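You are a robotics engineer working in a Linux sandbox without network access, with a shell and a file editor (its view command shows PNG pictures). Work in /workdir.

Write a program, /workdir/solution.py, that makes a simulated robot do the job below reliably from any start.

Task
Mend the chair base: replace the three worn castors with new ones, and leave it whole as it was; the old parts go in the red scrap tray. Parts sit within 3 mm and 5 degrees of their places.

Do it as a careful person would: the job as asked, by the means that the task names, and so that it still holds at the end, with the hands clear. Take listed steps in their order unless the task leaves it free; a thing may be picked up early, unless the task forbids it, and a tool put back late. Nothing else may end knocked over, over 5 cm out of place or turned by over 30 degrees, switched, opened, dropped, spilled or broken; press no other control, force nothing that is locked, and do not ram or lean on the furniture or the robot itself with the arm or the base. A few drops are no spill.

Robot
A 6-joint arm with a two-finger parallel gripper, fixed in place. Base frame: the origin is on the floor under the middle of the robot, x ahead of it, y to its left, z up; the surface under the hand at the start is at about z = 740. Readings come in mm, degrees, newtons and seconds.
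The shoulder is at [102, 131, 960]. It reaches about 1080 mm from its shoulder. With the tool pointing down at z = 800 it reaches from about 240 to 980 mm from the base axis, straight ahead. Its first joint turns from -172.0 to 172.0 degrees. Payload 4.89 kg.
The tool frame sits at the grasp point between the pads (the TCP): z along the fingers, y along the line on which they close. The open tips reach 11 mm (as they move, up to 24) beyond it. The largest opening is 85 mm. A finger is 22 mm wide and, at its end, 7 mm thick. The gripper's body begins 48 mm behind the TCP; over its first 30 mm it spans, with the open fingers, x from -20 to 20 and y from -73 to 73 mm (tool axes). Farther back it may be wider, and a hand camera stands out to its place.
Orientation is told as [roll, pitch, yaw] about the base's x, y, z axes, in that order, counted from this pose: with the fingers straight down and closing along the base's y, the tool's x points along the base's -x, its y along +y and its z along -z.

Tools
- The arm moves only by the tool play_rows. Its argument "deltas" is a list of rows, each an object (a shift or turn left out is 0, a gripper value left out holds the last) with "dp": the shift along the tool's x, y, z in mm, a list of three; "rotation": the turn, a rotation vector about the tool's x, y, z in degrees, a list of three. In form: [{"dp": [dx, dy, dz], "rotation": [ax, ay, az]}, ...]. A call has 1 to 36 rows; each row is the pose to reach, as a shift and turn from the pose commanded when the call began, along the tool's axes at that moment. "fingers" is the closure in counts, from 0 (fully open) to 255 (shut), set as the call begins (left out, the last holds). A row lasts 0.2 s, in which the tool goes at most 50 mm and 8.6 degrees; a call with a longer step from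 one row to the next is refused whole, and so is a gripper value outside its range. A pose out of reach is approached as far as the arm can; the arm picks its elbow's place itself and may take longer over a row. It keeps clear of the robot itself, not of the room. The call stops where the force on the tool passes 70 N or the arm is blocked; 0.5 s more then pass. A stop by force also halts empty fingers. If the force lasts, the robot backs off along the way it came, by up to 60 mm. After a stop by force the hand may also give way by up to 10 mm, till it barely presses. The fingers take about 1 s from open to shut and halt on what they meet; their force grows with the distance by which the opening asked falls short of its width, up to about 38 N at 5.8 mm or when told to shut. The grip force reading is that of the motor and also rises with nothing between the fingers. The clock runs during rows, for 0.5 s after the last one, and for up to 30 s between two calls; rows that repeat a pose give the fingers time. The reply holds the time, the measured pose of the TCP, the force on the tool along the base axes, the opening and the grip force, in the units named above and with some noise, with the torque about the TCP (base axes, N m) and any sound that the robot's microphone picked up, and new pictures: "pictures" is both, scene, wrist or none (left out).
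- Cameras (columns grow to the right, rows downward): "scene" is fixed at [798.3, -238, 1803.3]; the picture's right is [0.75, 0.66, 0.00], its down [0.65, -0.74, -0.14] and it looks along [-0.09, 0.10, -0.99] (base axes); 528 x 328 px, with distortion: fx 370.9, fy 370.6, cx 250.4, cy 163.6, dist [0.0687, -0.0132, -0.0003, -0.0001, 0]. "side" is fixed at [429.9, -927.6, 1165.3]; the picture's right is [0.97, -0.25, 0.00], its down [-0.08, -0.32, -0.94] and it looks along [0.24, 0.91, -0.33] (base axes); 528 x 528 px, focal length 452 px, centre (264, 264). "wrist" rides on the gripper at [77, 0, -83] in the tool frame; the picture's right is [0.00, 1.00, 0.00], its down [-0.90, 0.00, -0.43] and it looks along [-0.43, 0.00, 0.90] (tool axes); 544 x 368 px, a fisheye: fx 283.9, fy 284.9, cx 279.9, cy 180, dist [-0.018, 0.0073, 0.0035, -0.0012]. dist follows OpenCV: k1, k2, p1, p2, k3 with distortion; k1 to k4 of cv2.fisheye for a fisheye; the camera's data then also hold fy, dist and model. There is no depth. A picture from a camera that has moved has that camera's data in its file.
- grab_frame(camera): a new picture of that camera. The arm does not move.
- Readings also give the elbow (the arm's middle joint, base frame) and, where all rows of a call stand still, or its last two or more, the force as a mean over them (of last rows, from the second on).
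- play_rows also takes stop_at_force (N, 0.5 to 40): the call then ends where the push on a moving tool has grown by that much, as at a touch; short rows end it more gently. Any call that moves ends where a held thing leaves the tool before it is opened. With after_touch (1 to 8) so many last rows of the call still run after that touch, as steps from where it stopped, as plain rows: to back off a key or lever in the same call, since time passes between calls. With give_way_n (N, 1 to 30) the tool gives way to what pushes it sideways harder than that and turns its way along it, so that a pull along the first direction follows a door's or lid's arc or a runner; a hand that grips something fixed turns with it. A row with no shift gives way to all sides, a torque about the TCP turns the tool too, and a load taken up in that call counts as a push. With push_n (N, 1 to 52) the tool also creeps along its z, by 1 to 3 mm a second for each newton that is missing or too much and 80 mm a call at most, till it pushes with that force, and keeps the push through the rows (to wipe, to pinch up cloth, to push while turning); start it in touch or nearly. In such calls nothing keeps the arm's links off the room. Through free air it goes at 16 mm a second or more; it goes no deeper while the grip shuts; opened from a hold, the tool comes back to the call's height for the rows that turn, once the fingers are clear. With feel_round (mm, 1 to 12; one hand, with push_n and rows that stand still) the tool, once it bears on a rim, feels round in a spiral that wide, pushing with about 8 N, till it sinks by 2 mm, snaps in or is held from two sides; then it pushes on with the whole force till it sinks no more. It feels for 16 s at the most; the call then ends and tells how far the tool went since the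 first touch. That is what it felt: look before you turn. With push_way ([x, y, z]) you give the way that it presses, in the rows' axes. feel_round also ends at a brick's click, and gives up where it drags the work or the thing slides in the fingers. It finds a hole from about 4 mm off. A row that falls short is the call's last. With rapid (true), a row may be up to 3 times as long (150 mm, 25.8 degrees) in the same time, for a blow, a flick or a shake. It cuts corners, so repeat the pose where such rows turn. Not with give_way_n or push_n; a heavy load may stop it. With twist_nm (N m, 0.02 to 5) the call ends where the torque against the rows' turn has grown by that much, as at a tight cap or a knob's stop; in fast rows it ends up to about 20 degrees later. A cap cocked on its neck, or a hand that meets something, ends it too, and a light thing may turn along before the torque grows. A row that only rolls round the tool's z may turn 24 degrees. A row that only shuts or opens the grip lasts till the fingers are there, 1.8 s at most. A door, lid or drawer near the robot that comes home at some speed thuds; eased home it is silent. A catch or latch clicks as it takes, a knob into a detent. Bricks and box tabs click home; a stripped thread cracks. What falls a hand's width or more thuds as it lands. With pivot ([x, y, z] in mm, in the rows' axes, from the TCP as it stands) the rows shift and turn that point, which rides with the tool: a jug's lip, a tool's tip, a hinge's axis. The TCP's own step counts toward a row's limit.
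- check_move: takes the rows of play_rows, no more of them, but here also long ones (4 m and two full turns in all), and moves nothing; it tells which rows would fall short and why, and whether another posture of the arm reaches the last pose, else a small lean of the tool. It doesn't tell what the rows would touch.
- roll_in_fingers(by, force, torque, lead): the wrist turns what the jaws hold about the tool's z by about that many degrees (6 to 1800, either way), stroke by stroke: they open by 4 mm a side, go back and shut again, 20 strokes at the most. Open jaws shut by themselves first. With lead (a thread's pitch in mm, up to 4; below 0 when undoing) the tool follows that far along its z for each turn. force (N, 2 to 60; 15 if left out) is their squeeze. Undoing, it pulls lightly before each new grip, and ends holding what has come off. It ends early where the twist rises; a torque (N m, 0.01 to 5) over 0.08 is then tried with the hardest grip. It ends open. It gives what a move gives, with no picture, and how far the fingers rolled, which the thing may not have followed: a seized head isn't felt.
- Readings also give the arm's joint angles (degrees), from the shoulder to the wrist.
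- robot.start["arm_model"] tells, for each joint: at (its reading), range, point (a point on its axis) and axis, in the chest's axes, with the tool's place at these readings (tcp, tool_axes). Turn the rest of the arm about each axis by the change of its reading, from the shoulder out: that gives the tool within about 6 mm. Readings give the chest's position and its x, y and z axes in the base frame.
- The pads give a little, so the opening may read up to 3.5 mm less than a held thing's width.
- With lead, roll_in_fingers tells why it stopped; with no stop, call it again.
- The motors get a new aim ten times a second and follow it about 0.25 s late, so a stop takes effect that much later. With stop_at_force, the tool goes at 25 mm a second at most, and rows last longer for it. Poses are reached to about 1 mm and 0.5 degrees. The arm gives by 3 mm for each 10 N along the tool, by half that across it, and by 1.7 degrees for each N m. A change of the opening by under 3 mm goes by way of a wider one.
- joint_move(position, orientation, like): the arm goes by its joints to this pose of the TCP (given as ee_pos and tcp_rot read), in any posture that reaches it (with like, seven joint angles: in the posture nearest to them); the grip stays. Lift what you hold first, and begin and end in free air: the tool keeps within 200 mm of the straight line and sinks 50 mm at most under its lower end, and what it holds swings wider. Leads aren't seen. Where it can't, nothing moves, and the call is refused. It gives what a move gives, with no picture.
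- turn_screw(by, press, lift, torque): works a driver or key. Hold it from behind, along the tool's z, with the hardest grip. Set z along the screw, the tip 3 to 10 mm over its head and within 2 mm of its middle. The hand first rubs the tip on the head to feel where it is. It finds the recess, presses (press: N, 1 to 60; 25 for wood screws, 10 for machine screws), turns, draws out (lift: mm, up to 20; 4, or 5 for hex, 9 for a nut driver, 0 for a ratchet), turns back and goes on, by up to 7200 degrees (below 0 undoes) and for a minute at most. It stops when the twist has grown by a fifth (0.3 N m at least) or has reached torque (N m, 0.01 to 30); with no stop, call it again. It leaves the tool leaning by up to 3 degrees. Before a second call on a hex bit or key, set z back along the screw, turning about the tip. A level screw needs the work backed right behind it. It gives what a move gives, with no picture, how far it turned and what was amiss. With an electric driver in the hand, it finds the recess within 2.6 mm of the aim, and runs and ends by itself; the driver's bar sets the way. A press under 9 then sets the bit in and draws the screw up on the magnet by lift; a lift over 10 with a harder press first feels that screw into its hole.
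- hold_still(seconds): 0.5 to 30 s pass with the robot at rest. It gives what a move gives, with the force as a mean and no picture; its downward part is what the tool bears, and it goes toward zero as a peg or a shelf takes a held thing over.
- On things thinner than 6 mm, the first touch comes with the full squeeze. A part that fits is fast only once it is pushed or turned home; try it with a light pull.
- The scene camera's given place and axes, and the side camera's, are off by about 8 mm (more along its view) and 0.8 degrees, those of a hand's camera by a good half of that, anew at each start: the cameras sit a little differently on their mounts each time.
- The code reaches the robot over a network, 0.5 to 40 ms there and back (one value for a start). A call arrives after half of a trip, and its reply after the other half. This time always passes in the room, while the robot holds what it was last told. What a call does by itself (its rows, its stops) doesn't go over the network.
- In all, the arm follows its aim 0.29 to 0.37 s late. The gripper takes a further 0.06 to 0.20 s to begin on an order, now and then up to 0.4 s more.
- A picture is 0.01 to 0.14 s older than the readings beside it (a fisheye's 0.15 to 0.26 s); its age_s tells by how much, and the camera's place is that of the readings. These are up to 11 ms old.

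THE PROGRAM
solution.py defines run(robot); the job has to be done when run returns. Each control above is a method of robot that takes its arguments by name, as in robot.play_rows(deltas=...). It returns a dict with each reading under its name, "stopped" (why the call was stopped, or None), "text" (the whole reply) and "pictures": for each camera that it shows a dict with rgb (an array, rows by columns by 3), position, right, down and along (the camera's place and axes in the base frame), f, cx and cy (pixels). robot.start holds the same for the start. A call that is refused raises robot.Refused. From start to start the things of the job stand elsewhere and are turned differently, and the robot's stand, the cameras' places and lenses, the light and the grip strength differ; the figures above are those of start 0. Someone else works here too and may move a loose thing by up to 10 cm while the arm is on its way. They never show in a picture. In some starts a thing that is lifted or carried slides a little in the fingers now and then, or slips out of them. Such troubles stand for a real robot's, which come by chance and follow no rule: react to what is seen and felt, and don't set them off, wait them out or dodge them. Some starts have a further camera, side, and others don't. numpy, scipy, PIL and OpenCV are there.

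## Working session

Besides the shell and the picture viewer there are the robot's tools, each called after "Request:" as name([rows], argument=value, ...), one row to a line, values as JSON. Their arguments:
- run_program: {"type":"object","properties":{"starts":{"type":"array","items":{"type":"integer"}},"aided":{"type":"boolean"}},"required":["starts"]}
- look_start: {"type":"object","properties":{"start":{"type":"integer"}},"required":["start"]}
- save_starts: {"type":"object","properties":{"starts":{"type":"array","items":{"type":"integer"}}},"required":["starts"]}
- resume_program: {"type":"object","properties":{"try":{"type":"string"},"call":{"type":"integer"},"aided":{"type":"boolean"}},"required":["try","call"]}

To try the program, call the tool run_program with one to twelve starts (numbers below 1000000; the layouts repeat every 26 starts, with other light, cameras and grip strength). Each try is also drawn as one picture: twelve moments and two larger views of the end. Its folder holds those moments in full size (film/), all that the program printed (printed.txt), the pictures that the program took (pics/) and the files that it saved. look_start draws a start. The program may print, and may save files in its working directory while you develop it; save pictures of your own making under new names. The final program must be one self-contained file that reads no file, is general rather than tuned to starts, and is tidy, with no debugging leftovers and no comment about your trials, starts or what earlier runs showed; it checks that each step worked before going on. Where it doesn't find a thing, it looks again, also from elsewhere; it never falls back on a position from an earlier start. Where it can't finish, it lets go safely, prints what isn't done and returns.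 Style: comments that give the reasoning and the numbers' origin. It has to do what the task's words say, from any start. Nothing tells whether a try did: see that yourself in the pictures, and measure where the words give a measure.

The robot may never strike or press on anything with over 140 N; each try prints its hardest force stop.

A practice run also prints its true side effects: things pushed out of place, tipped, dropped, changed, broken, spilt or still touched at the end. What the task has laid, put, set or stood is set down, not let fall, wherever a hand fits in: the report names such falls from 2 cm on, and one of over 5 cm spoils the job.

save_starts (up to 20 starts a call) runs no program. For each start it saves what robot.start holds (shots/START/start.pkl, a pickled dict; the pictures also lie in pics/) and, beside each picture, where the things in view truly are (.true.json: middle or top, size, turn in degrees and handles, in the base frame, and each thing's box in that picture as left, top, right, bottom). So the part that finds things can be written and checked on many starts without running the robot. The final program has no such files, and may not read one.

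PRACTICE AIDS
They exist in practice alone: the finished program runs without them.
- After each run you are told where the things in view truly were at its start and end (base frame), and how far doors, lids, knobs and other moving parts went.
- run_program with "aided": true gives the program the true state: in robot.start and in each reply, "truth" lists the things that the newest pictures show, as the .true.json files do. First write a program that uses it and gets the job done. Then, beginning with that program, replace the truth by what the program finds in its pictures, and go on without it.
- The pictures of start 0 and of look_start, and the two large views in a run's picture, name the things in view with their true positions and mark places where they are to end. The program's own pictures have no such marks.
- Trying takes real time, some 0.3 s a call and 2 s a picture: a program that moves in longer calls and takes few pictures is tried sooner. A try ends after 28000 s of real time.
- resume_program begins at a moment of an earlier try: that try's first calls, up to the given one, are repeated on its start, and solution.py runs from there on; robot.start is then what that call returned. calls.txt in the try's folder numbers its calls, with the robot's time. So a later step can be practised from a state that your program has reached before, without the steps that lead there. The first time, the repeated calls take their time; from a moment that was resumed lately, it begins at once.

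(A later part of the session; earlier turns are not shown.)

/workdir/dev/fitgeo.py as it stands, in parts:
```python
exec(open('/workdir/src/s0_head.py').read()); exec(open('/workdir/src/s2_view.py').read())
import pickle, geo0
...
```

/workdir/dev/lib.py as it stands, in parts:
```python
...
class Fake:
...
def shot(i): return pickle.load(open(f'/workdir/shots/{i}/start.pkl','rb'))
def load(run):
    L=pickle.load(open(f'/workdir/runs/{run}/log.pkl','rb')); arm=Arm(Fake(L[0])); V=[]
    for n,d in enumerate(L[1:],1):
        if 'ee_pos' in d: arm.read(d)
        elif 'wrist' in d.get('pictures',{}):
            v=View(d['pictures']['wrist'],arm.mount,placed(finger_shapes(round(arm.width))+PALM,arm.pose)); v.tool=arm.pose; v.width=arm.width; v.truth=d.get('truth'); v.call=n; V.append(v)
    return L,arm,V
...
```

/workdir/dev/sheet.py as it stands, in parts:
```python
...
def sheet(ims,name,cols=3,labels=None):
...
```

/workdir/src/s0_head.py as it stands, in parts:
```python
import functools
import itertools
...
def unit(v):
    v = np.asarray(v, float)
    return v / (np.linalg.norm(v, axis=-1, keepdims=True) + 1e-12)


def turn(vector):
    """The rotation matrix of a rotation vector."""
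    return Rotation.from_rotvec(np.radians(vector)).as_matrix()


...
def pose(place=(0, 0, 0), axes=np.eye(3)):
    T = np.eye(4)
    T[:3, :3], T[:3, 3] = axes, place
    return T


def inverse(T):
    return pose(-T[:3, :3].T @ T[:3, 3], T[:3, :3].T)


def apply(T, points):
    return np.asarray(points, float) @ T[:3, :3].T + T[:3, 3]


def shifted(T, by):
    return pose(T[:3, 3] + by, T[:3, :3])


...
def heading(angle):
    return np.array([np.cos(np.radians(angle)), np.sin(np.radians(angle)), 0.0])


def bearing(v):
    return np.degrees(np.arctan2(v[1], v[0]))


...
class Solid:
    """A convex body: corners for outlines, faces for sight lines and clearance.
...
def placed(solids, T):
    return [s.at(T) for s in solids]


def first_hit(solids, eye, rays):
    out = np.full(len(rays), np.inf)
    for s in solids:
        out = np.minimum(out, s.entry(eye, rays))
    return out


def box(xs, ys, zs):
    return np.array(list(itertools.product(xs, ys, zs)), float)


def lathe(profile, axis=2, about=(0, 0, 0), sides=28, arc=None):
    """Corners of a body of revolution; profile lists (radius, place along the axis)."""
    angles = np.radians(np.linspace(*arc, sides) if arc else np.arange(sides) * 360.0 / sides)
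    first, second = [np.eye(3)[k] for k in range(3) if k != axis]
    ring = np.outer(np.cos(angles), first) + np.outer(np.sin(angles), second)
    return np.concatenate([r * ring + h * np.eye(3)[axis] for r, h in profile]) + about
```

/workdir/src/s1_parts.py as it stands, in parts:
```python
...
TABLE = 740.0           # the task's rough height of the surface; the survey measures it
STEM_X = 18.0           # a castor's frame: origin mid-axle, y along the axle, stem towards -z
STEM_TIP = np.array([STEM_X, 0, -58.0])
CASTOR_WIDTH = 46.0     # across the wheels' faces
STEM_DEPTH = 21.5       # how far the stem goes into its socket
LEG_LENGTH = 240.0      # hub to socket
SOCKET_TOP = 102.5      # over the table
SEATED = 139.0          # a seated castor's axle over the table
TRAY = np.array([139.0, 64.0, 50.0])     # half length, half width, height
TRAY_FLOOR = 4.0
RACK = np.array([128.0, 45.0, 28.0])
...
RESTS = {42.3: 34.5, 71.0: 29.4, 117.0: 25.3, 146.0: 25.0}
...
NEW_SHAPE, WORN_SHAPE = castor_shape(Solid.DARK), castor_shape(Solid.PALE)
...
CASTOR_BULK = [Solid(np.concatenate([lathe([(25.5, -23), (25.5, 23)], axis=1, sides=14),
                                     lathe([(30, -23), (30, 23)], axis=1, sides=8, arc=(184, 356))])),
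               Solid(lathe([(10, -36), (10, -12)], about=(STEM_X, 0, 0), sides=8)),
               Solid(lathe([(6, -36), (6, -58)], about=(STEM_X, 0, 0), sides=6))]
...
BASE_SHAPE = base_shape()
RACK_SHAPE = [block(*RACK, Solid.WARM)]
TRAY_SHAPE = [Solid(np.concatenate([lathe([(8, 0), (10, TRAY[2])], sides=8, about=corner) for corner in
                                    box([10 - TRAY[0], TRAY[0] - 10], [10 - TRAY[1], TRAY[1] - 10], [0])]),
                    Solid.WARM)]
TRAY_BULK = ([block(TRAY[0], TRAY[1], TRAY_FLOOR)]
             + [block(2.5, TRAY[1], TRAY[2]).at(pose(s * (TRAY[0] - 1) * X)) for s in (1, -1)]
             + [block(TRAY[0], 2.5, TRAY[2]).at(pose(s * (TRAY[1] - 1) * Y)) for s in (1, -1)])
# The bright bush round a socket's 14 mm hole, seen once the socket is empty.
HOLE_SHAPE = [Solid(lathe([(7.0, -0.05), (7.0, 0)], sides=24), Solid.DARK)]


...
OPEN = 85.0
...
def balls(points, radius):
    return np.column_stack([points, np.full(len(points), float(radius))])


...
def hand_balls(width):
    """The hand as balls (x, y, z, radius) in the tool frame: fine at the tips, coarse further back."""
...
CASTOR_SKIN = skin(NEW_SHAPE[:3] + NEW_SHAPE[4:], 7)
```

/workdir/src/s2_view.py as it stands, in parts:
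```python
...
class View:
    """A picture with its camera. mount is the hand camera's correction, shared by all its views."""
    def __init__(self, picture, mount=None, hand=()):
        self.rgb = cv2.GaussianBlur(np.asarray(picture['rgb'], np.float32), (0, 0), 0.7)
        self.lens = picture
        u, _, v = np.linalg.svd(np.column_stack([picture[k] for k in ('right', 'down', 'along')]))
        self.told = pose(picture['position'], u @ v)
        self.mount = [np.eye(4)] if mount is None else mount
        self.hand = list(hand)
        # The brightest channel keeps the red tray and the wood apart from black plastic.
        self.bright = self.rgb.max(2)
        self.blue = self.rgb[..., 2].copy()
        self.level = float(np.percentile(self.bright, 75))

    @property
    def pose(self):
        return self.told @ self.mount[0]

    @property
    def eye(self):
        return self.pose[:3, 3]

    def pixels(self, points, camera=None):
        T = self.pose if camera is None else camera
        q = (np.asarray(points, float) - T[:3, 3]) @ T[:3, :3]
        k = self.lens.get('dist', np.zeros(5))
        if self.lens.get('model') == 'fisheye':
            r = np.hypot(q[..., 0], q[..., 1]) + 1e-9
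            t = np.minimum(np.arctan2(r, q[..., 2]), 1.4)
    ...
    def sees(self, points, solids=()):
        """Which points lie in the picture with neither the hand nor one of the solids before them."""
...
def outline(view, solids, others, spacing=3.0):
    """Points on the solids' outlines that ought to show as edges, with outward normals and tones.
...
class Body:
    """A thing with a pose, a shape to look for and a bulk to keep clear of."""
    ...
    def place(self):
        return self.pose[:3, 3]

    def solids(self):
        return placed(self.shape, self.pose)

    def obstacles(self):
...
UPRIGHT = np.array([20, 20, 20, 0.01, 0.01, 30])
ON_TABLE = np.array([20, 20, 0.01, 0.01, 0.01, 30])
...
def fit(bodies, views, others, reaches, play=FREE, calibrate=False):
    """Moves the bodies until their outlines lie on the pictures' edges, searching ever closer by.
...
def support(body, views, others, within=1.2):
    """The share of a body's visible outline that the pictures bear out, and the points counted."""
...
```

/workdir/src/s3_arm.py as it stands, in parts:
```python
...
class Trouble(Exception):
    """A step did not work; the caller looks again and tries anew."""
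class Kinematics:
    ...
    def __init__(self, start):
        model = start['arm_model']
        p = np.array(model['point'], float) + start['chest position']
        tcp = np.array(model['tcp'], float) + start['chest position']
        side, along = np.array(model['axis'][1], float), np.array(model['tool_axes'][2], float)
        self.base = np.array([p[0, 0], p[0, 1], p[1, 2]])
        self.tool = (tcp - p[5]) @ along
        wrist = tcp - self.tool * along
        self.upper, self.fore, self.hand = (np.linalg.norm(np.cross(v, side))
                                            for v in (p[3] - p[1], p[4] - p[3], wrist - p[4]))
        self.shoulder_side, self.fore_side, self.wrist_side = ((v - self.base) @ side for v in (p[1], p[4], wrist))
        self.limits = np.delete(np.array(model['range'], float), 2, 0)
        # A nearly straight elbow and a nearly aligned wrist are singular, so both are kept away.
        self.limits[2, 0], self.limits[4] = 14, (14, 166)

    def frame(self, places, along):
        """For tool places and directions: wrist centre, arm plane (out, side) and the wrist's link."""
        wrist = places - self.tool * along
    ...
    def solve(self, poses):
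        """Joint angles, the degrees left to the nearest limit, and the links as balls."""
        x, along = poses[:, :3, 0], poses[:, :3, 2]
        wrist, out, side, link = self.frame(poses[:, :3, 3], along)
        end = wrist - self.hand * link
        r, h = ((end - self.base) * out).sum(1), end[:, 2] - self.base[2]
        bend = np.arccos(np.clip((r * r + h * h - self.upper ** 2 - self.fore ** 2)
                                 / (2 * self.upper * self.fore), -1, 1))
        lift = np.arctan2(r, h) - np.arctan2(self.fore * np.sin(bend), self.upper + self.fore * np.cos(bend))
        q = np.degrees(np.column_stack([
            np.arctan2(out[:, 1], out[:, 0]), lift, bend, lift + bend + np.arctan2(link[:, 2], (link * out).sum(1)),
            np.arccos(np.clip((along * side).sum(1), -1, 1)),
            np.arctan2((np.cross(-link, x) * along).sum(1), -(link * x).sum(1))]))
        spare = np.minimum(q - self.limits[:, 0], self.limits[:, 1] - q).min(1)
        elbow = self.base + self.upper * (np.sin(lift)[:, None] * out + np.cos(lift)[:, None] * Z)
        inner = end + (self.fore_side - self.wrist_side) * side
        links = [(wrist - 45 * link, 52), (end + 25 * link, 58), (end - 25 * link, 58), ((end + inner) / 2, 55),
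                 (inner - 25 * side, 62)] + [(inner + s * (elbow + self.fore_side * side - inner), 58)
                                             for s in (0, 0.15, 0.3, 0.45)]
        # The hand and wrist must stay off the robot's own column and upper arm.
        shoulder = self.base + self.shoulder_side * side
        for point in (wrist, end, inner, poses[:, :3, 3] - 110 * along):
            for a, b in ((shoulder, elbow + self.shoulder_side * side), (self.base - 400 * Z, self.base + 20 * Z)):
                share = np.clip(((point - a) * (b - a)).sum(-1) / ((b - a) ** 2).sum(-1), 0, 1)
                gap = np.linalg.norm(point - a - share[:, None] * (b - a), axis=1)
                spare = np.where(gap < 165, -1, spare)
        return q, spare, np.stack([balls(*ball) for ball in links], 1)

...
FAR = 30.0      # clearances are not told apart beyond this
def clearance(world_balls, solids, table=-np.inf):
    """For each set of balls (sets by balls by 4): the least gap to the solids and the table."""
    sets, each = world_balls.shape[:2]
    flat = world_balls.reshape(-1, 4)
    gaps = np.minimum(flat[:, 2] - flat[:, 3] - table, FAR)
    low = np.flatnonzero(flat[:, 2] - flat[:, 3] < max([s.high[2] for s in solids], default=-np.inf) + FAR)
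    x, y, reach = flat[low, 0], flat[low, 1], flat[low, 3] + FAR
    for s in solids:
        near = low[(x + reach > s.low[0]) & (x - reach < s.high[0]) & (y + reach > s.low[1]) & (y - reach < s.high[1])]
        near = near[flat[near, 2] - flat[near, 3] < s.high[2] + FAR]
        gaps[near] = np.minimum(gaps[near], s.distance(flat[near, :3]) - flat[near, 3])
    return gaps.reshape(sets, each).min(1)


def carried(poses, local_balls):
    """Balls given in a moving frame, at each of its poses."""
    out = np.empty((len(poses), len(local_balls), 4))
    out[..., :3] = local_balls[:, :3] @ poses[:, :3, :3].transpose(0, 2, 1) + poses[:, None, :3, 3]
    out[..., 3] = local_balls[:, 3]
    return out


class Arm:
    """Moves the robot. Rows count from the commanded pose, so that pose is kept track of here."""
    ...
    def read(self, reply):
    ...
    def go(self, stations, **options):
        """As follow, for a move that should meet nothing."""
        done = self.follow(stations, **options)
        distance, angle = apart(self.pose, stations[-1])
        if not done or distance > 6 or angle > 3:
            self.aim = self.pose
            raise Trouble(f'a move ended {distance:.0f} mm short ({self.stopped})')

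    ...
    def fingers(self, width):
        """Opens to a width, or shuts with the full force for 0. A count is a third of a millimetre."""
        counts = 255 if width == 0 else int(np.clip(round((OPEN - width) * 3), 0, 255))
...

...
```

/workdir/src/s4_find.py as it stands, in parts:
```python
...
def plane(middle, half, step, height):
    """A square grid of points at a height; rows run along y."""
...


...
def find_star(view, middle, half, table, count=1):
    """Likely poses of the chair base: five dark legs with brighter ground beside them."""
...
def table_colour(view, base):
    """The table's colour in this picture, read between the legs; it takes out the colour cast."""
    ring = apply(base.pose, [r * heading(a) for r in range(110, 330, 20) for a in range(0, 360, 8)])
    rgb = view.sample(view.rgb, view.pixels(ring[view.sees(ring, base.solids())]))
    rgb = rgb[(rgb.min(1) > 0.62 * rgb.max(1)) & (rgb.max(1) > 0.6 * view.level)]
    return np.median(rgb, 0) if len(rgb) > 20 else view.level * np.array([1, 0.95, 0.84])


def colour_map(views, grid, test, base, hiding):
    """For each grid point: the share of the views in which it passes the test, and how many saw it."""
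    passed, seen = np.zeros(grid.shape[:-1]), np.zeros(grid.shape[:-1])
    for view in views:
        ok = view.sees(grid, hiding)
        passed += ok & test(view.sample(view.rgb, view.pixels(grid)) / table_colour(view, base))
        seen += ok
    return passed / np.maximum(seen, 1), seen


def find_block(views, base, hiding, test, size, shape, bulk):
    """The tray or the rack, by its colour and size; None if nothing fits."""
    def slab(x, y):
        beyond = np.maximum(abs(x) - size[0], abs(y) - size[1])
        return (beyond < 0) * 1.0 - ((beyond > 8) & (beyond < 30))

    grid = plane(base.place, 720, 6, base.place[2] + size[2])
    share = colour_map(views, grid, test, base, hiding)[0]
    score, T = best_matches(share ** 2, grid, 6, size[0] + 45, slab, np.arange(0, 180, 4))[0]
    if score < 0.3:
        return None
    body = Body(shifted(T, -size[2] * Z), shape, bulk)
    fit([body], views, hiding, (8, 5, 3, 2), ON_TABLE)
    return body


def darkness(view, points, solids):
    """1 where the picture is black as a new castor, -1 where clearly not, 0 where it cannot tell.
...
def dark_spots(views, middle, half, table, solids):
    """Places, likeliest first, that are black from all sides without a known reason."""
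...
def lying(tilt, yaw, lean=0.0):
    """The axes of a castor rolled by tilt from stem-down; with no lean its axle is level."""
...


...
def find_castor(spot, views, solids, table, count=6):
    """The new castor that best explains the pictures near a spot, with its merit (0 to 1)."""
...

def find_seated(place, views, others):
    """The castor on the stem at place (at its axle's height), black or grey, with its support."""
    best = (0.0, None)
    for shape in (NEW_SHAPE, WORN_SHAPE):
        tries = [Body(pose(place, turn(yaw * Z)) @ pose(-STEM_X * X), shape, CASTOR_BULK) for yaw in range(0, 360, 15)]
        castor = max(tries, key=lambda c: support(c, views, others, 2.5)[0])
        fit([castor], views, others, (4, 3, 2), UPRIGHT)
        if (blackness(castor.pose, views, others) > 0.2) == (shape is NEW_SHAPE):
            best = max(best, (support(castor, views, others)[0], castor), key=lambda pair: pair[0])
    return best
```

```bash
cd /workdir && python3 - <<'E'
def sub(f,a,b):
    s=open(f).read(); assert s.count(a)==1,(f,a,s.count(a)); open(f,'w').write(s.replace(a,b))
f='src/s3_arm.py'
sub(f,"""        self.limits[2, 0], self.limits[4] = 14, (14, 166)
""","""        self.limits[2, 0], self.limits[4] = 14, (14, 166)
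        # Nothing is seen of the room behind, so the elbow stays within 370 mm of the first axis there.
        self.limits[1, 0] = -41
""")
sub(f,"for s in (0, 0.15, 0.3, 0.45)]","for s in (0, 0.15, 0.3, 0.5, 0.7, 0.85, 1)]")
sub(f,"""    gaps = np.minimum(flat[:, 2] - flat[:, 3] - table, FAR)
""","""    gaps = np.minimum(flat[:, 2] - flat[:, 3] - table, FAR)
    least, most = (flat[:, :3] - flat[:, 3:]).min(0) - FAR, (flat[:, :3] + flat[:, 3:]).max(0) + FAR
    solids = [s for s in solids if (s.high > least).all() and (s.low < most).all()]
""")
f='src/s2_view.py'
sub(f,"""        self.level = float(np.percentile(self.bright, 75))
""","""        self.level = float(np.percentile(self.bright, 75))
        self.white = self.level * np.array([1, 0.95, 0.84])     # the table's colour, until it is measured
""")
sub(f,"""    def solids(self):
        return placed(self.shape, self.pose)
""","""    @property
    def worn(self):
        return self.shape is WORN_SHAPE

    def solids(self):
        return placed(self.shape, self.pose)
""")
f='src/s1_parts.py'
sub(f,"SEATED = 139.0 ","SEATED = 139.5 ")
sub(f,"""# The bright bush round a socket's 14 mm hole, seen once the socket is empty.
HOLE_SHAPE = [Solid(lathe([(7.0, -0.05), (7.0, 0)], sides=24), Solid.DARK)]
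""","""# The robot's own dark plate, mast and foot, from the point where its first two axes meet.
STAND = [Solid(box([-190, 125], [-235, 140], [-230, -160])),
         Solid(lathe([(40, -160), (40, 900)], about=(-135, -172, 0), sides=10)),
         Solid(lathe([(85, -160), (85, 70)], sides=12))]
""")
f='src/s4_find.py'
sub(f,"""    return np.median(rgb, 0) if len(rgb) > 20 else view.level * np.array([1, 0.95, 0.84])""","""    return np.median(rgb, 0) if len(rgb) > 20 else view.white""")
sub(f,"def colour_map(views, grid, test, base, hiding):","def colour_map(views, grid, test, hiding):")
sub(f,"/ table_colour(view, base))","/ view.white)")
sub(f,"colour_map(views, grid, test, base, hiding)[0]","colour_map(views, grid, test, hiding)[0]")
s=open(f).read(); a=s.index('def find_seated(')
open(f,'w').write(s[:a]+'''def find_seated(place, views, others):
    """The castor, black or grey, whose stem stands at place (at its axle's height); None if there is none."""
    # Whichever way it faces, its wheels cover the stem's axis.
    dark, known = np.sum([darkness(view, place + box(*[(-4, 4)] * 3), others) for view in views], axis=(0, 2))
    shape = NEW_SHAPE if dark > 0.2 * known else WORN_SHAPE
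    tries = [Body(pose(place, turn(yaw * Z)) @ pose(-STEM_X * X), shape, CASTOR_BULK) for yaw in range(0, 360, 15)]
    near = [s for s in others if np.linalg.norm(s.middle - place) < s.radius + 120]
    castor = max(tries, key=lambda c: support(c, views, near, 2.5)[0])
    fit([castor], views, others, (4, 3, 2), UPRIGHT)
    return castor if support(castor, views, others)[0] > 0.45 else None
''')
E
cat > src/s5_scene.py <<'E'


# ---------------------------------------------------------------- the work place

class Scene:
    """What is known of the table and the things on it, and the moves that look at them."""

    def __init__(self, arm):
        self.arm = arm
        self.stand = placed(STAND, pose(arm.kinematics.base))
        self.base = self.tray = self.rack = None
        self.castors = []       # all castors but the one in the hand
        self.seats = []         # the pose of each socket's castor as it was found
        self.bare = None        # open places on the table

    @property
    def table(self):
        return TABLE if self.base is None else self.base.place[2]

    def seat_of(self, castor):
        """The seat whose socket the castor's stem stands in, or None."""
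        tip = apply(castor.pose, STEM_TIP)
        return next((s for s in self.seats if np.linalg.norm(apply(s, STEM_TIP) - tip) < STEM_DEPTH), None)

    def in_tray(self, castor):
        return bool((abs(apply(inverse(self.tray.pose), castor.place)) < TRAY - (15, 15, 0)).all())

    def bodies(self, skip=None):
        return [b for b in (self.base, self.tray, self.rack, *self.castors) if b is not None and b is not skip]

    def solids(self, skip=None):
        """What hides things. The tray is open, so its walls stand in for its outline."""
        walls = [Solid(s.corners, Solid.WARM, s.faces) for s in self.tray.obstacles()] if self.tray else []
        return self.stand + [s for b in self.bodies(skip) for s in (walls if b is self.tray else b.solids())]

    def obstacles(self, skip=None):
        return self.stand[:2] + [s for b in self.bodies(skip) for s in b.obstacles()]

    def room(self, poses, width=OPEN, held=None, skip=None):
        return self.arm.room(poses, width, self.obstacles(skip), self.table, held)

    def strain(self, tools):
        """A cost for each tool pose: for leaning, for nearness to a joint's limit, and for straying.

        The room is known to be free only over the table, so the wrist is best kept within 560 mm of
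        the hub. A cost of 1 is about what a second grasp is worth.
        """
        _, spare, links = self.arm.kinematics.solve(tools)
        lean = np.degrees(np.arccos(np.clip(-tools[:, 2, 2], -1, 1)))
        wrist = links[:, :5]
        stray = (np.linalg.norm(wrist[..., :2] - self.base.place[:2], axis=2) + wrist[..., 3]).max(1)
        cost = 0.5 * (lean / 55) ** 2 + np.maximum(12 - spare, 0) / 15 + np.maximum(stray - 560, 0) / 15
        return np.where((spare > 4) & (lean < 73), cost, np.inf)

    def effort(self, tools):
        """Roughly the seconds that it takes to get to each of the poses."""
        q = self.arm.kinematics.solve(np.concatenate([[self.arm.aim], tools]))[0]
        distance = np.linalg.norm(tools[:, :3, 3] - self.arm.aim[:3, 3], axis=1)
        return np.maximum(abs(q[1:] - q[0]).max(1) / 40, distance / 200)

    def route(self, start, goal, width, held=None, skip=None):
        """Stations from start to goal, over the lowest way that keeps 18 mm clear; None if there is none."""
        obstacles = self.obstacles(skip)
        ends = self.arm.room([start, goal], width, obstacles, self.table, held)
        if ends[1] < 0:
            return None
        low, high = sorted((start[2, 3], goal[2, 3]))
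        ways = [[goal]]
        for height in sorted([high, *(h for h in self.table + np.arange(120, 400, 30) if h > low + 10)]):
            ways.append([shifted(T, max(height - T[2, 3], 0) * Z) for T in (start, goal)] + [goal])
        # At the end of its reach the arm cannot rise, so there the way leads in over the base first.
        hub = self.base.place if self.base else goal[:3, 3]
        inward = unit((self.arm.kinematics.base - hub) * (1, 1, 0))
        middle = pose(hub * (1, 1, 0) + 60 * inward + (self.table + 260) * Z, turn(bearing(-inward) * Z) @ Arm.DOWN)
        ends_moved = [[shifted(T, rise * Z - back * T[:3, 2]) for T in (start, goal)]
                      for back in (0, 50, 100) for rise in (0, 50, 100)]
        ways += [[a, b, goal] for a, b in ends_moved] + [[a, middle, b, goal] for a, b in ends_moved]
        for way in ways:
            path = self.arm.kinematics.path([start] + way)
            to_ends = np.array([path[:, :3, 3] - T[:3, 3] for T in (start, goal)])
            # Near an end that lies closer to something, the way need only be as clear as that end.
            need = ends[:, None] - 1.5 + 0.15 * np.maximum(np.linalg.norm(to_ends, axis=2) - 30, 0)
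            # Loose things may have been moved, so away from its ends the way stays above them all.
            floor = np.array([start[2, 3], goal[2, 3]])[:, None] - 1 + 0.5 * np.linalg.norm(to_ends[..., :2], axis=2)
            if (path[:, 2, 3] < np.minimum(floor.min(0), self.table + 118)).any():
                continue
            if (self.arm.room(path, width, obstacles, self.table, held) >= np.minimum(need.min(0), 18)).all():
                return way
        return None

    def travel(self, goal, held=None):
        way = self.route(self.arm.aim, goal, self.arm.width, held)
        if way is None:
            raise Trouble('there is no free way')
        self.arm.go(way, speed=200 if held is None else 140)

    # ------------------------------------------------------------ looking

    def view(self):
        view = self.arm.view()
        view.white = table_colour(view, self.base)
        return view

    def viewpoints(self, target, distance):
        """Tool poses, clear of everything, from which the hand camera faces the target."""
        ways = [Z] + [np.cos(np.radians(e)) * heading(a) + np.sin(np.radians(e)) * Z
                      for e, step in ((75, 45), (60, 30), (47, 20), (35, 20)) for a in range(0, 360, step)]
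        cameras = []
        for way in ways:
            for angle in range(0, 360, 30):
                right = unit(np.cross(-way, np.cross(heading(angle), -way)))
                # The target sits 8 degrees above the picture's middle, away from the fingers.
                axes = np.column_stack([right, np.cross(-way, right), -way]) @ turn(-8 * X)
                cameras.append(pose(target + distance * way, axes))
        cameras = np.array(cameras)
        tools = cameras @ inverse(self.arm.camera)
        ok = (tools[:, 2, 2] < -0.6) & (tools[:, 2, 3] > self.table + 112) & (self.strain(tools) < 0.9)
        if ok.any():
            ok[ok] = self.room(tools[ok]) > 24
        return tools[ok], cameras[ok]

    def look_from(self, tools, merits):
        """A picture from the best of the poses that can be got to."""
        for k in np.argsort(-merits)[:8]:
            way = self.route(self.arm.aim, tools[k], self.arm.width)
            if way is not None:
                self.arm.go(way, speed=200)
                return self.view()
        raise Trouble('there is no place to look from')

    def look_round(self, target, count, distance=230, skip=None, views=()):
        """More pictures of the target, from well-spread directions in which little hides it."""
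        views = list(views)
        tools, cameras = (np.concatenate(part) for part in
                          zip(*(self.viewpoints(target, distance + more) for more in (0, 70))))
        if len(tools) == 0:
            return self.look_round(target, count, distance + 140, skip, views) if distance < 450 else views
        eyes, each = np.unique(cameras[:, :3, 3].round(), axis=0, return_inverse=True)
        solids = self.solids(skip)
        dark = [s for s in solids if s.tone in (Solid.DARK, None)]
        points = target + np.concatenate([box(*[(-22, 0, 22)] * 3), lathe([(42, 0)], sides=8)])
        shown = []
        for eye in eyes:
            rays, far = unit(points - eye), np.linalg.norm(points - eye, axis=1)
            free, on_dark = first_hit(solids, eye, rays) > far - 15, np.isfinite(first_hit(dark, eye, rays))
            shown.append(np.mean(free * (1 - 0.7 * on_dark)) * (distance / far.mean()) ** 0.5)
        ways = unit(cameras[:, :3, 3] - target)
        for _ in range(count):
            nearest = np.max([ways @ unit(v.eye - target) for v in views] or [0 * ways[:, 0]], axis=0)
            spread = np.minimum(np.degrees(np.arccos(np.clip(nearest, -1, 1))) / 50, 1)
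            views.append(self.look_from(tools, np.array(shown)[each.ravel()] * spread - 0.04 * self.effort(tools)))
        return views

    def overview(self, turned=0.0):
        """A picture from above each gap between the legs, or above each leg if turned by 36.

        The hand faces outwards for each, which shows the table's rim and the camera's mounting error.
        """
        views = []
        far_side = bearing(self.base.place)
        for angle in far_side + np.sort((bearing(self.base.pose[:3, 0]) + 36 + turned - far_side + 72 * np.arange(5)) % 360):
            out = heading(angle)
            target = self.base.place + 210 * out
            tools, cameras = self.viewpoints(target, 400)
            if len(tools):
                steep = unit(cameras[:, :3, 3] - target) @ unit(Z + 0.2 * out)
                views.append(self.look_from(tools, 4 * steep - cameras[:, :3, 1] @ out - 0.03 * self.effort(tools)))
        return views

    def find_base(self):
        """Finds the chair base in the fixed camera, and makes sure of it from above."""
        for aside in (0, 1, -1):
            if aside:
                # The arm may have hidden it.
                self.base = None
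                self.travel(pose(480 * heading(55 * aside) + (TABLE + 380) * Z, turn(55 * aside * Z) @ Arm.DOWN))
            for _, T in find_star(self.arm.view('scene'), (0, 0), 1200, TABLE, 2):
                self.base = Body(T, BASE_SHAPE)
                tools, cameras = self.viewpoints(T[:3, 3], 460)
                if len(tools) == 0:
                    continue
                view = self.look_from(tools, -3 * cameras[:, 2, 2] - 0.03 * self.effort(tools))
                self.base.pose = find_star(view, T[:3, 3], 330, TABLE)[0][1]
                fit([self.base], [view], [], (8, 5, 3), ON_TABLE)
                share, count = support(self.base, [view], [], 2.5)
                if share > 0.45 and count > 150:
                    return view
        raise Trouble('the chair base was not found')

    def find_all_seated(self, views):
        places = apply(self.base.pose, [LEG_LENGTH * heading(72 * k) + SEATED * Z for k in range(5)])
        return [c for c in (find_seated(place, views, self.base.solids()) for place in places) if c is not None]

    def survey(self):
        """Measures the base and the hand camera's mount together, then finds everything else."""
        views = [self.find_base()] + self.overview()
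        for turned in (36, 18, None):
            fit([self.base], views, [], (6, 4, 3, 2), UPRIGHT, True)
            self.castors = self.find_all_seated(views)
            if len(self.castors) == 5:
                break
            if turned is None:
                raise Trouble('the five castors of the base were not made out')
            views += self.overview(turned)
        # From above, height cannot be told from the camera's offset; slanting close views settle it.
        nearest = min(self.castors, key=lambda c: np.linalg.norm(c.place[:2]))
        views += self.look_round(nearest.place - 20 * Z, 3, 220, nearest)
        fit([self.base] + self.castors, views, [], (4, 3, 2, 2), UPRIGHT, True)
        for castor in self.castors:
            # The socket's place is known better from the whole base than from one castor.
            angle = bearing(apply(inverse(self.base.pose), apply(castor.pose, STEM_TIP)))
            socket = apply(self.base.pose, LEG_LENGTH * heading(72 * round(angle / 72)) + SEATED * Z)
            self.seats.append(pose(socket, castor.pose[:3, :3]) @ pose(-STEM_X * X))
        self.find_loose(views)

    def find_loose(self, views):
        hiding = self.solids()
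        self.tray = find_block(views, self.base, hiding, is_red, TRAY, TRAY_SHAPE, TRAY_BULK)
        self.rack = find_block(views, self.base, hiding, is_wood, RACK, RACK_SHAPE, None)
        for spot in dark_spots(views, self.base.place, 560, self.table, self.solids()):
            if sum(not c.worn for c in self.castors) >= 5:
                break
            if any(np.linalg.norm(c.place - spot) < 42 for c in self.castors):
                continue
            seeing = [v for v in views if v.sees(spot[None], self.solids()[:15])[0]]
            merit, castor = find_castor(spot, seeing, self.solids(), self.table)
            if merit < 0.7 or len(seeing) < 3:
                merit, castor = find_castor(spot, self.look_round(spot, 3), self.solids(), self.table)
            if merit > 0.55:
                self.castors.append(castor)
        grid = plane(self.base.place, 420, 6, self.table)
        share, seen = colour_map(views, grid, is_bare, self.solids())
        # Each of these lies at least 70 mm from the table's rim.
        bare = cv2.morphologyEx(((share > 0.6) | (seen == 0)).astype(np.uint8), cv2.MORPH_CLOSE, np.ones((5, 5)))
        inner = (cv2.distanceTransform(bare, cv2.DIST_L2, 3) > 70 / 6) & (seen > 1)
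        self.bare = grid[::4, ::4][inner[::4, ::4]]
E
cat > src/s6_plan.py <<'E'


# ---------------------------------------------------------------- planning

Grip = collections.namedtuple('Grip', 'tool width cost')       # tool: its pose in the castor's frame
Plan = collections.namedtuple('Plan', 'cost grip opening way_out target')
STAND_OFF = 60.0        # the hand comes in, and leaves, along its own axis over this length
LET_GO = 12.0           # the fingers open by this much to leave a castor


@functools.lru_cache(maxsize=None)
def grips():
    """Ways to hold a castor: across the wheels' faces, or, less surely, across the hood's two lips."""
    found = []
    for closing, middle, width, backs, cost in ((Y, 0 * Z, 46, (0, 7, 14), 0.0), (X, -3 * Z, 60, (0, 6, 11), 0.5)):
        for angle, side, back in itertools.product(range(0, 360, 10), (1, -1), backs):
            along = turn(angle * closing) @ -Z
            axes = np.column_stack([np.cross(side * closing, along), side * closing, along])
            tool = pose(middle - back * along, axes)
            if clearance(carried(tool[None], hand_balls(width + 8)), CASTOR_BULK)[0] > 1.5:
                found.append(Grip(tool, width, cost + 0.3 * (back / backs[-1]) ** 2))
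    return found


def tightness(gap):
    """The cost of passing this close; parts are placed to about 1 mm, so under 2 mm is ruled out."""
    return np.where(gap > 2, 1.5 * np.exp(-(np.maximum(gap, 2) - 2) / 2.5), np.inf)


def shows_stem(grip, camera):
    eye = (grip.tool @ camera)[:3, 3]
    return bool(np.isinf(first_hit(NEW_SHAPE[:5], eye, unit(STEM_TIP + 6 * Z - eye)[None])[0]))


class Planner:
    """Chooses how to take a castor and where to bring it. Targets are castor poses with costs."""

    def __init__(self, scene, castor=None):
        self.scene, self.castor = scene, castor
        self.obstacles = scene.obstacles(castor)

    def least(self, tools, moves):
        """The least gap of the hand over the moves, each a width, a rise and a way back along its axis."""
        gaps = np.full(len(tools), FAR)
        for width, rise, back in moves:
            ok = np.flatnonzero(gaps > 0)
            if len(ok):
                poses = pose(rise * Z) @ tools[ok] @ pose(-back * Z)
                gaps[ok] = np.minimum(gaps[ok], self.scene.arm.room(poses, width, self.obstacles, self.scene.table))
        return gaps

    def coming_in(self, tools, width, opening):
        return self.least(tools, [(width, 0, 0)] + [(opening, 0, back) for back in np.linspace(0, STAND_OFF, 6)])

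    def castor_gaps(self, poses, obstacles=None):
        return clearance(carried(poses, balls(CASTOR_SKIN, 0)), self.obstacles if obstacles is None else obstacles)

    def way_out(self, tool, grip):
        """Stations on which the held castor comes free: up, back, or first sideways from under a leg."""
        lifted = shifted(tool, 3 * Z)
        ways = [[shifted(tool, 50 * Z)]]
        if self.scene.seat_of(self.castor) is None:
            ways += [[lifted, shifted(lifted, 55 * unit(rise * Z - tool[:3, 2]))] for rise in (1, 0)]
            ways += [[lifted, shifted(lifted, far * heading(a)), shifted(lifted, far * heading(a) + 50 * Z)]
                     for far in (15, 30, 55) for a in range(0, 360, 30)]
        else:
            # The stem begins inside its socket, so only the hand's room counts.
            return ways[0] if self.least(tool[None], [(grip.width, r, 0) for r in (15, 30, 50)])[0] > 2 else None
        best = (1.0, None)
        for way in ways:
            path = self.scene.arm.kinematics.path([tool] + way, gap=6)
            gaps = self.castor_gaps(path @ inverse(grip.tool))
            # It may begin in touch with something, but has to come away from it.
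            gone = np.linalg.norm(path[:, :3, 3] - tool[:3, 3], axis=1)
            spare = (gaps - np.minimum(gaps[0] - 5 + 0.15 * gone, 0)).min()
            if spare > best[0]:
                spare = min(spare, self.least(path, [(grip.width, 0, 0)]).min() - 1)
                best = max(best, (spare, way), key=lambda pair: pair[0])
            if best[0] > 3.5:
                break
        return best[1]

    def landing(self, grip, targets, limit=np.inf):
        """The cost and pose of the best target that this grip can be lowered onto and can leave."""
        poses, costs = targets
        tools = poses @ grip.tool
        ok = np.flatnonzero(tools[:, 2, 2] < -0.29)
        best = (limit, None)
        if len(ok) == 0:
            return best
        poses, tools = poses[ok], tools[ok]
        costs = costs[ok] + self.scene.strain(tools) + 0.02 * self.scene.effort(tools)
        low = carried(tools, hand_balls(grip.width))[..., 2].min(1) - self.scene.table
        costs[low < 2] = np.inf
        order = np.argsort(costs)
        for first in range(0, min(len(order), 400), 25):
            some = order[first:first + 25]
            some = some[costs[some] < best[0] - 0.05]
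            if len(some) == 0:
                break
            gaps = np.minimum(self.coming_in(tools[some], grip.width, grip.width + LET_GO),
                              self.least(tools[some], [(grip.width, rise, 0) for rise in (15, 30, 45, 60)]))
            total = costs[some] + tightness(gaps - 1)
            if total.min() < best[0]:
                best = (total.min(), poses[some[total.argmin()]])
        return best

    def plan(self, targets, extra=lambda grip: 0.0):
        """The cheapest grasp from which the castor gets to one of the targets; None if there is none."""
        options = []
        for width, more in itertools.product((46, 60), (20, 10)):
            family = [grip for grip in grips() if grip.width == width]
            tools = self.castor.pose @ np.array([grip.tool for grip in family])
            costs = self.scene.strain(tools) + [grip.cost for grip in family] + (20 - more) / 50
            ok = np.flatnonzero(np.isfinite(costs))
            costs[ok] += tightness(self.coming_in(tools[ok], width, width + more))
            options += [(costs[k] + extra(family[k]), family[k], width + more) for k in ok if np.isfinite(costs[k])]
        best, tried = Plan(np.inf, None, None, None, None), []
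        for cost, grip, opening in sorted(options, key=lambda option: option[0]):
            if cost + targets[1].min(initial=np.inf) > best.cost - 0.1:
                break
            if any(grip is other for other in tried):
                continue
            tried.append(grip)
            more, target = self.landing(grip, targets, best.cost - cost)
            way_out = None if target is None else self.way_out(self.castor.pose @ grip.tool, grip)
            if way_out and self.scene.route(way_out[-1], shifted(target, 45 * Z) @ grip.tool, grip.width,
                                            inverse(grip.tool), self.castor):
                best = Plan(cost + more, grip, opening, way_out, target)
        return best if best.grip else None

    def free_seats(self):
        taken = [self.scene.seat_of(c) for c in self.scene.castors if c is not self.castor]
        seats = [seat for seat in self.scene.seats if not any(seat is other for other in taken)]
        return np.array(seats).reshape(-1, 4, 4), np.zeros(len(seats))

    def resting(self, places, costs, yaws, obstacles, gap):
        """Targets: the castor at rest on each place in each attitude, where nothing is over or near it."""
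        rests = [(lying(tilt, 0), height, cost) for (tilt, height), cost in zip(RESTS.items(), (0, 0.7, 2, 3))]
        rests += [(lying(0, 0, lean), CASTOR_WIDTH / 2, 2) for lean in (90, -90)]
        turned = np.array([pose(height * Z, turn(yaw * Z) @ axes) for axes, height, _ in rests for yaw in yaws])
        poses = (np.array([pose(p) for p in places]).reshape(-1, 1, 4, 4) @ turned).reshape(-1, 4, 4)
        costs = np.add.outer(costs, np.repeat([cost for *_, cost in rests], len(yaws))).ravel()
        for rise in (0, 25, 50):
            if len(poses):
                gaps = self.castor_gaps(pose(rise * Z) @ poses, obstacles)
                poses, costs = poses[gaps > gap], (costs + 0.5 * np.exp(-(gaps - gap) / 4) * (rise == 0))[gaps > gap]
        return poses, costs

    def tray_places(self):
        """Places in the tray, its ends first, which leaves room for the castors to come."""
        tray = self.scene.tray
        places = box(np.arange(-96, 97, 16), (-16, 0, 16), [TRAY_FLOOR])
        # Its own floor is no obstacle to what rests on it.
        obstacles = [s for s in self.obstacles if s.high[2] > self.scene.table + TRAY_FLOOR + 1]
        return self.resting(apply(tray.pose, places), 0.5 - abs(places[:, 0]) / 200,
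                            bearing(tray.pose[:3, 0]) + np.arange(0, 360, 30), obstacles, 6)

    def table_places(self, near):
        """Open places on the table, within easy reach, from which a castor can be taken anew."""
        places = self.scene.bare
        lowest = np.min([s.distance(places + height * Z) for s in self.obstacles for height in (20, 80, 140)], axis=0)
        reach = np.linalg.norm(places[:, :2], axis=1)
        costs = (np.maximum(100 - lowest, 0) / 30 + np.maximum(abs(reach - 620) - 130, 0) / 100
                 + np.linalg.norm(places - near, axis=1) / 1000)
        chosen = []
        for k in np.argsort(costs):
            if len(chosen) < 12 and all(np.linalg.norm(places[k] - places[other]) > 60 for other in chosen):
                chosen.append(k)
        return self.resting(places[chosen], costs[chosen], np.arange(0, 360, 30), self.obstacles, 10)
E
sed -i 's/^import functools$/import collections\nimport functools/' src/s0_head.py
cat > dev/p1.py <<'E'
from lib import *
import glob
def truth_scene(i,sign=1):
    T={}
    for f in glob.glob(f'/workdir/shots/{i}/pics/*.true.json'):
        for t in json.load(open(f))['things']:
            if 'centre' in t: T[(t['name'],tuple(t['centre']))]=t
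    arm=Arm(Fake(shot(i))); sc=Scene(arm)
    seated=[t for t in T.values() if t['name'] in('castor','worn castor') and t['centre'][2]>840]
    hub=np.mean([t['centre'] for t in seated],0)+18*heading(seated[0]['yaw']); hub[2]=740
    d=np.array(seated[0]['centre'])+18*heading(seated[0]['yaw'])-hub
    sc.base=Body(pose(hub,turn(bearing(d)*Z)),BASE_SHAPE)
    for t in seated: sc.castors.append(Body(pose(np.array(t['centre'])+17.5*Z,turn(t['yaw']*Z)),WORN_SHAPE if 'worn' in t['name'] else NEW_SHAPE,CASTOR_BULK))
    sc.seats=[c.pose for c in sc.castors]
    for t in T.values():
        if t['name']=='red scrap tray': sc.tray=Body(pose((*t['centre'][:2],740),turn(t['yaw']*Z)),TRAY_SHAPE,TRAY_BULK)
        if t['name']=='castor rack': sc.rack=Body(pose((*t['centre'][:2],740),turn((t['yaw']+90)*Z)),RACK_SHAPE)
        if t['name']=='castor' and t['centre'][2]<840:
            if t['tilt']==90: R=lying(0,t['yaw'],90*sign)
            elif t['tilt']==43: R=lying(40.8,t['yaw']+sign*13.4,16*sign); R=turn((t['yaw']-bearing(R[:,0]))*Z)@R
            else: R=lying(t['tilt'],t['yaw']+(180 if t['tilt']>90 else 0))
            sc.castors.append(Body(pose(np.array(t['centre'])+16.5*R[:,2]+.7*Z,R),NEW_SHAPE,CASTOR_BULK))
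    v=View(shot(i)['pictures']['scene']); v.white=table_colour(v,sc.base); hid=sc.base.solids()
    if sc.tray is None: sc.tray=find_block([v],sc.base,hid,is_red,TRAY,TRAY_SHAPE,TRAY_BULK)
    if sc.rack is None: sc.rack=find_block([v],sc.base,hid,is_wood,RACK,RACK_SHAPE,None)
    g=plane((0,0),420,24,0).reshape(-1,3); g=g[(abs(g[:,1])<220)&(g[:,0]<350)]
    sc.bare=apply(pose(hub,turn(seated[0]['yaw']*Z)),g)
    return sc
def lean(T): return np.degrees(np.arccos(-T[2,2]))
def say(c,p): return 'none' if p is None else 'c%.1f w%d/%d lean %.0f>%.0f out%d tilt>%.0f'%(p.cost,p.grip.width,p.opening,lean(c.pose@p.grip.tool),lean(p.target@p.grip.tool),len(p.way_out),np.degrees(np.arccos(p.target[2,2])))
if __name__=='__main__':
  for i in map(int,sys.argv[2:]):
    sc=truth_scene(i,int(sys.argv[1])); t0=time.time(); out=[]
    if sc.tray is None: print(i,'no tray'); continue
    for c in [c for c in sc.castors if c.worn]:
        P=Planner(sc,c); p=P.plan(P.tray_places()); out.append('none' if p is None else '%.1f'%p.cost)
        if p: c.pose=p.target
        else: sc.castors.remove(c)
    print(i,'worn',out,'rack' if sc.rack else 'NORACK','%.1fs'%(time.time()-t0))
    for c in [c for c in sc.castors if not c.worn and sc.seat_of(c) is None]:
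        t0=time.time(); P=Planner(sc,c); p=P.plan(P.free_seats(),lambda g:.5*(not shows_stem(g,sc.arm.camera))); q=P.plan(P.table_places(c.place)) if p is None or p.cost>2 else None
        print('    tilt %3.0f r %3.0f:'%(np.degrees(np.arccos(c.pose[2,2])),np.linalg.norm((c.place-sc.base.place)[:2])),say(c,p),'' if p is None or shows_stem(p.grip,sc.arm.camera) else 'blind','|',say(c,q) if p is None or p.cost>2 else '','%.1fs'%(time.time()-t0),flush=True)
E
cd dev; export OMP_NUM_THREADS=1 OPENBLAS_NUM_THREADS=1; python3 p1.py 1 0 1 2 3 4 5 6 7 8 9 10 11 12 > l0 2>&1 & python3 p1.py 1 13 14 15 16 17 18 19 20 21 22 23 24 25 > l1 2>&1; wait; cat l0 l1
```

```text
0 worn ['0.4', '2.0', 'none'] rack 15.9s
    tilt  42 r 165: none  | none 0.4s
    tilt  42 r 375: c0.3 w46/66 lean 2>40 out1 tilt>0  |  0.2s
    tilt  42 r 238: c0.3 w46/66 lean 12>30 out1 tilt>0  |  0.2s
1 worn ['0.4', '0.7', 'none'] rack 14.9s
    tilt  43 r 157: c0.4 w46/66 lean 19>30 out1 tilt>0  |  0.2s
    tilt  90 r 411: c1.7 w60/80 lean 30>60 out1 tilt>0  |  0.2s
    tilt 146 r 105: none  | c5.1 w46/66 lean 64>64 out2 tilt>146 0.6s
2 worn ['0.4', '0.4', '1.0'] rack 11.9s
    tilt  42 r 151: none  | none 0.5s
    tilt  43 r 213: c1.2 w46/56 lean 16>40 out1 tilt>0  |  0.1s
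    tilt 146 r 287: none  | none 0.4s
3 worn ['0.4', '0.5', '0.9'] rack 13.3s
    tilt  43 r 237: c1.0 w46/66 lean 18>50 out3 tilt>0  |  0.2s
    tilt  42 r 322: c0.3 w46/66 lean 12>30 out1 tilt>0  |  0.2s
    tilt  71 r 142: none  | none 0.5s
4 worn ['0.4', '0.4', '0.9'] rack 8.7s
    tilt  43 r 231: c0.6 w46/66 lean 16>40 out1 tilt>0  |  0.2s
    tilt  43 r 173: c0.4 w46/66 lean 26>20 out1 tilt>0  |  0.1s
    tilt  42 r 335: c0.3 w46/66 lean 12>30 out1 tilt>0  |  0.3s
5 worn ['0.4', '0.8', '0.9'] rack 16.9s
    tilt 146 r 364: none  | c2.2 w46/66 lean 16>59 out1 tilt>71 1.1s
    tilt 117 r 298: c7.1 w46/66 lean 47>70 out1 tilt>0  | c1.4 w46/66 lean 17>58 out1 tilt>42 1.3s
    tilt 146 r 273: none  | c1.9 w46/66 lean 26>49 out1 tilt>71 1.2s
6 worn ['0.4', '0.4', '0.9'] rack 14.0s
    tilt 146 r 378: none  | c1.8 w46/66 lean 16>59 out1 tilt>71 1.3s
    tilt  18 r 276: c0.2 w46/66 lean 2>20 out1 tilt>0  |  0.2s
    tilt  90 r 172: none  | none 0.5s
7 worn ['0.5', '1.3', '0.5'] rack 28.6s
    tilt 146 r 237: none  | c1.4 w46/66 lean 46>58 out1 tilt>42 0.7s
    tilt 117 r 227: none  | none 0.4s
    tilt  43 r 181: c0.9 w46/66 lean 25>60 out1 tilt>0  |  0.2s
8 worn ['0.4', '0.6', 'none'] rack 10.7s
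    tilt 117 r 139: none  | c3.4 w46/66 lean 43>43 out2 tilt>117 0.7s
    tilt  42 r 318: c0.3 w46/66 lean 12>30 out1 tilt>0  |  0.1s
    tilt 146 r 318: none  | c3.1 w46/66 lean 4>33 out1 tilt>117 0.8s
9 worn ['0.4', '0.4', '0.9'] rack 11.8s
    tilt  90 r 308: none  | c3.5 w60/80 lean 0>0 out1 tilt>90 0.9s
    tilt 117 r 214: none  | none 0.5s
    tilt  90 r 283: c1.8 w60/70 lean 30>60 out1 tilt>0  |  0.2s
10 worn ['0.4', '6.5', '0.9'] rack 34.9s
    tilt 146 r 139: none  | c4.3 w46/66 lean 44>44 out1 tilt>146 0.7s
    tilt  42 r 117: none  | none 0.4s
    tilt  90 r 242: none  | none 0.4s
11 worn ['0.4', '0.4', '0.9'] rack 10.9s
    tilt 117 r 118: none  | none 0.5s
    tilt  42 r 300: none  | none 0.4s
    tilt  18 r 322: c0.2 w46/66 lean 2>20 out1 tilt>0  |  0.2s
12 worn ['0.4', '0.4', '0.9'] rack 10.5s
    tilt  90 r 327: c1.6 w60/80 lean 40>50 out1 tilt>0  |  0.3s
    tilt  42 r 206: c0.3 w46/66 lean 2>40 out1 tilt>0  |  0.2s
    tilt   8 r 304: c0.1 w46/66 lean 2>10 out1 tilt>0  |  0.3s
13 worn ['0.4', '1.0', 'none'] rack 11.5s
    tilt  43 r 132: c0.5 w46/66 lean 19>30 out1 tilt>0  |  0.2s
    tilt 146 r 118: none  | none 0.4s
    tilt  17 r 365: c0.2 w46/66 lean 7>10 out1 tilt>0  |  0.2s
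14 worn ['0.4', '0.5', '1.0'] rack 11.6s
    tilt  43 r 223: c0.4 w46/66 lean 19>30 out1 tilt>0  |  0.3s
    tilt  71 r 273: c2.9 w46/66 lean 1>70 out3 tilt>0 blind | c1.0 w46/66 lean 9>38 out2 tilt>42 1.0s
    tilt 117 r 148: none  | none 0.5s
15 worn ['0.4', '0.4', '1.0'] rack 9.8s
    tilt 146 r 362: none  | c1.7 w46/66 lean 26>49 out1 tilt>71 1.2s
    tilt   8 r 170: c0.2 w46/66 lean 12>20 out1 tilt>0  |  0.2s
    tilt  42 r 367: c0.3 w46/66 lean 2>40 out1 tilt>0  |  0.2s
16 worn ['0.4', '1.0', 'none'] rack 8.3s
    tilt  42 r 310: c0.3 w46/66 lean 12>30 out1 tilt>0  |  0.2s
    tilt 117 r  99: none  | none 0.4s
    tilt   8 r 282: c0.2 w46/66 lean 2>10 out1 tilt>0  |  0.3s
17 worn ['0.5', '0.6', 'none'] rack 12.0s
    tilt  71 r 244: c0.6 w46/66 lean 31>40 out1 tilt>0  |  0.3s
    tilt  43 r 195: c0.4 w46/66 lean 26>20 out1 tilt>0  |  0.3s
    tilt 117 r 264: none  | c2.9 w46/66 lean 23>23 out3 tilt>117 1.0s
18 worn ['0.4', '0.6', '0.9'] rack 12.2s
    tilt 146 r 261: none  | c1.7 w46/66 lean 26>49 out1 tilt>71 1.3s
    tilt  42 r 250: c0.3 w46/66 lean 12>30 out1 tilt>0  |  0.3s
    tilt   7 r 153: c0.5 w46/66 lean 3>10 out1 tilt>0  |  0.3s
19 worn ['0.4', '0.4', '1.8'] rack 10.9s
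    tilt  43 r 158: none  | none 0.4s
    tilt 146 r 298: none  | c1.5 w46/66 lean 36>68 out1 tilt>42 1.3s
    tilt   8 r 258: c0.3 w46/66 lean 2>10 out1 tilt>0  |  0.2s
20 worn ['0.4', '0.9', 'none'] rack 10.1s
    tilt  42 r 126: c0.9 w46/66 lean 18>60 out1 tilt>0  |  0.2s
    tilt  90 r 297: none  | none 0.4s
    tilt  71 r 398: none  | none 0.4s
21 worn ['0.4', '1.3', '0.9'] rack 20.9s
    tilt  42 r 159: none  | none 0.6s
    tilt  42 r 239: c0.4 w46/66 lean 2>40 out1 tilt>0  |  0.2s
    tilt  18 r 313: c0.3 w46/66 lean 12>30 out1 tilt>0  |  0.4s
22 worn ['0.4', '1.8', 'none'] rack 11.7s
    tilt 117 r 153: none  | c2.9 w46/66 lean 23>69 out2 tilt>71 1.2s
    tilt  42 r 263: c0.3 w46/66 lean 2>40 out1 tilt>0  |  0.2s
    tilt  42 r 167: c0.3 w46/66 lean 2>40 out3 tilt>0  |  0.2s
23 worn ['0.4', '0.6', '0.9'] rack 11.1s
    tilt  90 r 197: none  | none 0.5s
    tilt  43 r 148: none  | none 0.5s
    tilt 117 r 253: none  | c2.9 w46/66 lean 33>33 out3 tilt>117 1.1s
24 worn ['0.4', '1.8', 'none'] rack 10.6s
    tilt  90 r 388: c5.7 w60/80 lean 20>70 out1 tilt>0 blind | c3.5 w60/80 lean 0>0 out1 tilt>90 0.9s
    tilt 146 r 273: none  | c2.3 w46/66 lean 26>49 out1 tilt>71 1.4s
    tilt   8 r 257: c0.1 w46/66 lean 2>10 out1 tilt>0  |  0.3s
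25 worn ['0.4', '1.4', '1.8'] rack 15.3s
    tilt 146 r 205: none  | c1.7 w46/66 lean 56>48 out1 tilt>42 1.3s
    tilt 117 r  95: none  | none 0.5s
    tilt  42 r 303: c0.3 w46/66 lean 12>30 out1 tilt>0  |  0.2s
```

```bash
cd /workdir/dev && cat > top.py <<'E'
from p1 import *
def top(sc,extra=(),s=0.55,half=(330,470),pts=()):
    R=turn((bearing(sc.seats[0][:3,0])+90)*Z); hub=sc.base.place
    im=np.full((int(2*half[1]*s),int(2*half[0]*s),3),225,np.uint8)
    px=lambda p:(((np.asarray(p)-hub)@R)[...,:2]*(s,-s)+(half[0]*s,half[1]*s)).astype(np.int32)
    def dr(solids,col,fill=True):
        for so in solids:
            h=cv2.convexHull(px(so.corners))
            if fill: cv2.fillConvexPoly(im,h,col)
            cv2.polylines(im,[h],True,(0,0,0) if fill else col,1)
    if sc.tray: dr(sc.tray.solids(),(90,90,230))
    if sc.rack: dr(sc.rack.solids(),(110,180,220))
    for c in sc.castors:
        if sc.seat_of(c) is None: dr(sorted(c.solids(),key=lambda s:s.middle[2]),(170,170,170) if c.worn else (110,110,110))
    dr(sc.base.solids(),(200,60,0),False)
    for c in sc.castors:
        if sc.seat_of(c) is not None: dr(c.obstacles()[:1],(0,160,0),False)
    dr(extra,(255,0,255),False)
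    for p in pts: cv2.circle(im,tuple(map(int,px(p))),1,(0,120,0),-1)
    for c in sc.castors:
        if sc.seat_of(c) is None and not c.worn: cv2.putText(im,'%.0f'%np.degrees(np.arccos(c.pose[2,2])),tuple(map(int,px(c.place)+(16,14))),0,.4,(0,0,200),1)
    return im
if __name__=='__main__':
    ids=list(map(int,sys.argv[1:])); sheet([top(truth_scene(i)) for i in ids],'a.png',5,ids)
E
python3 top.py 0 1 2 3 6 7 8 9 10 11 13 14 16 17 19 20 21 22 23 25
```

```text
(no output)
```

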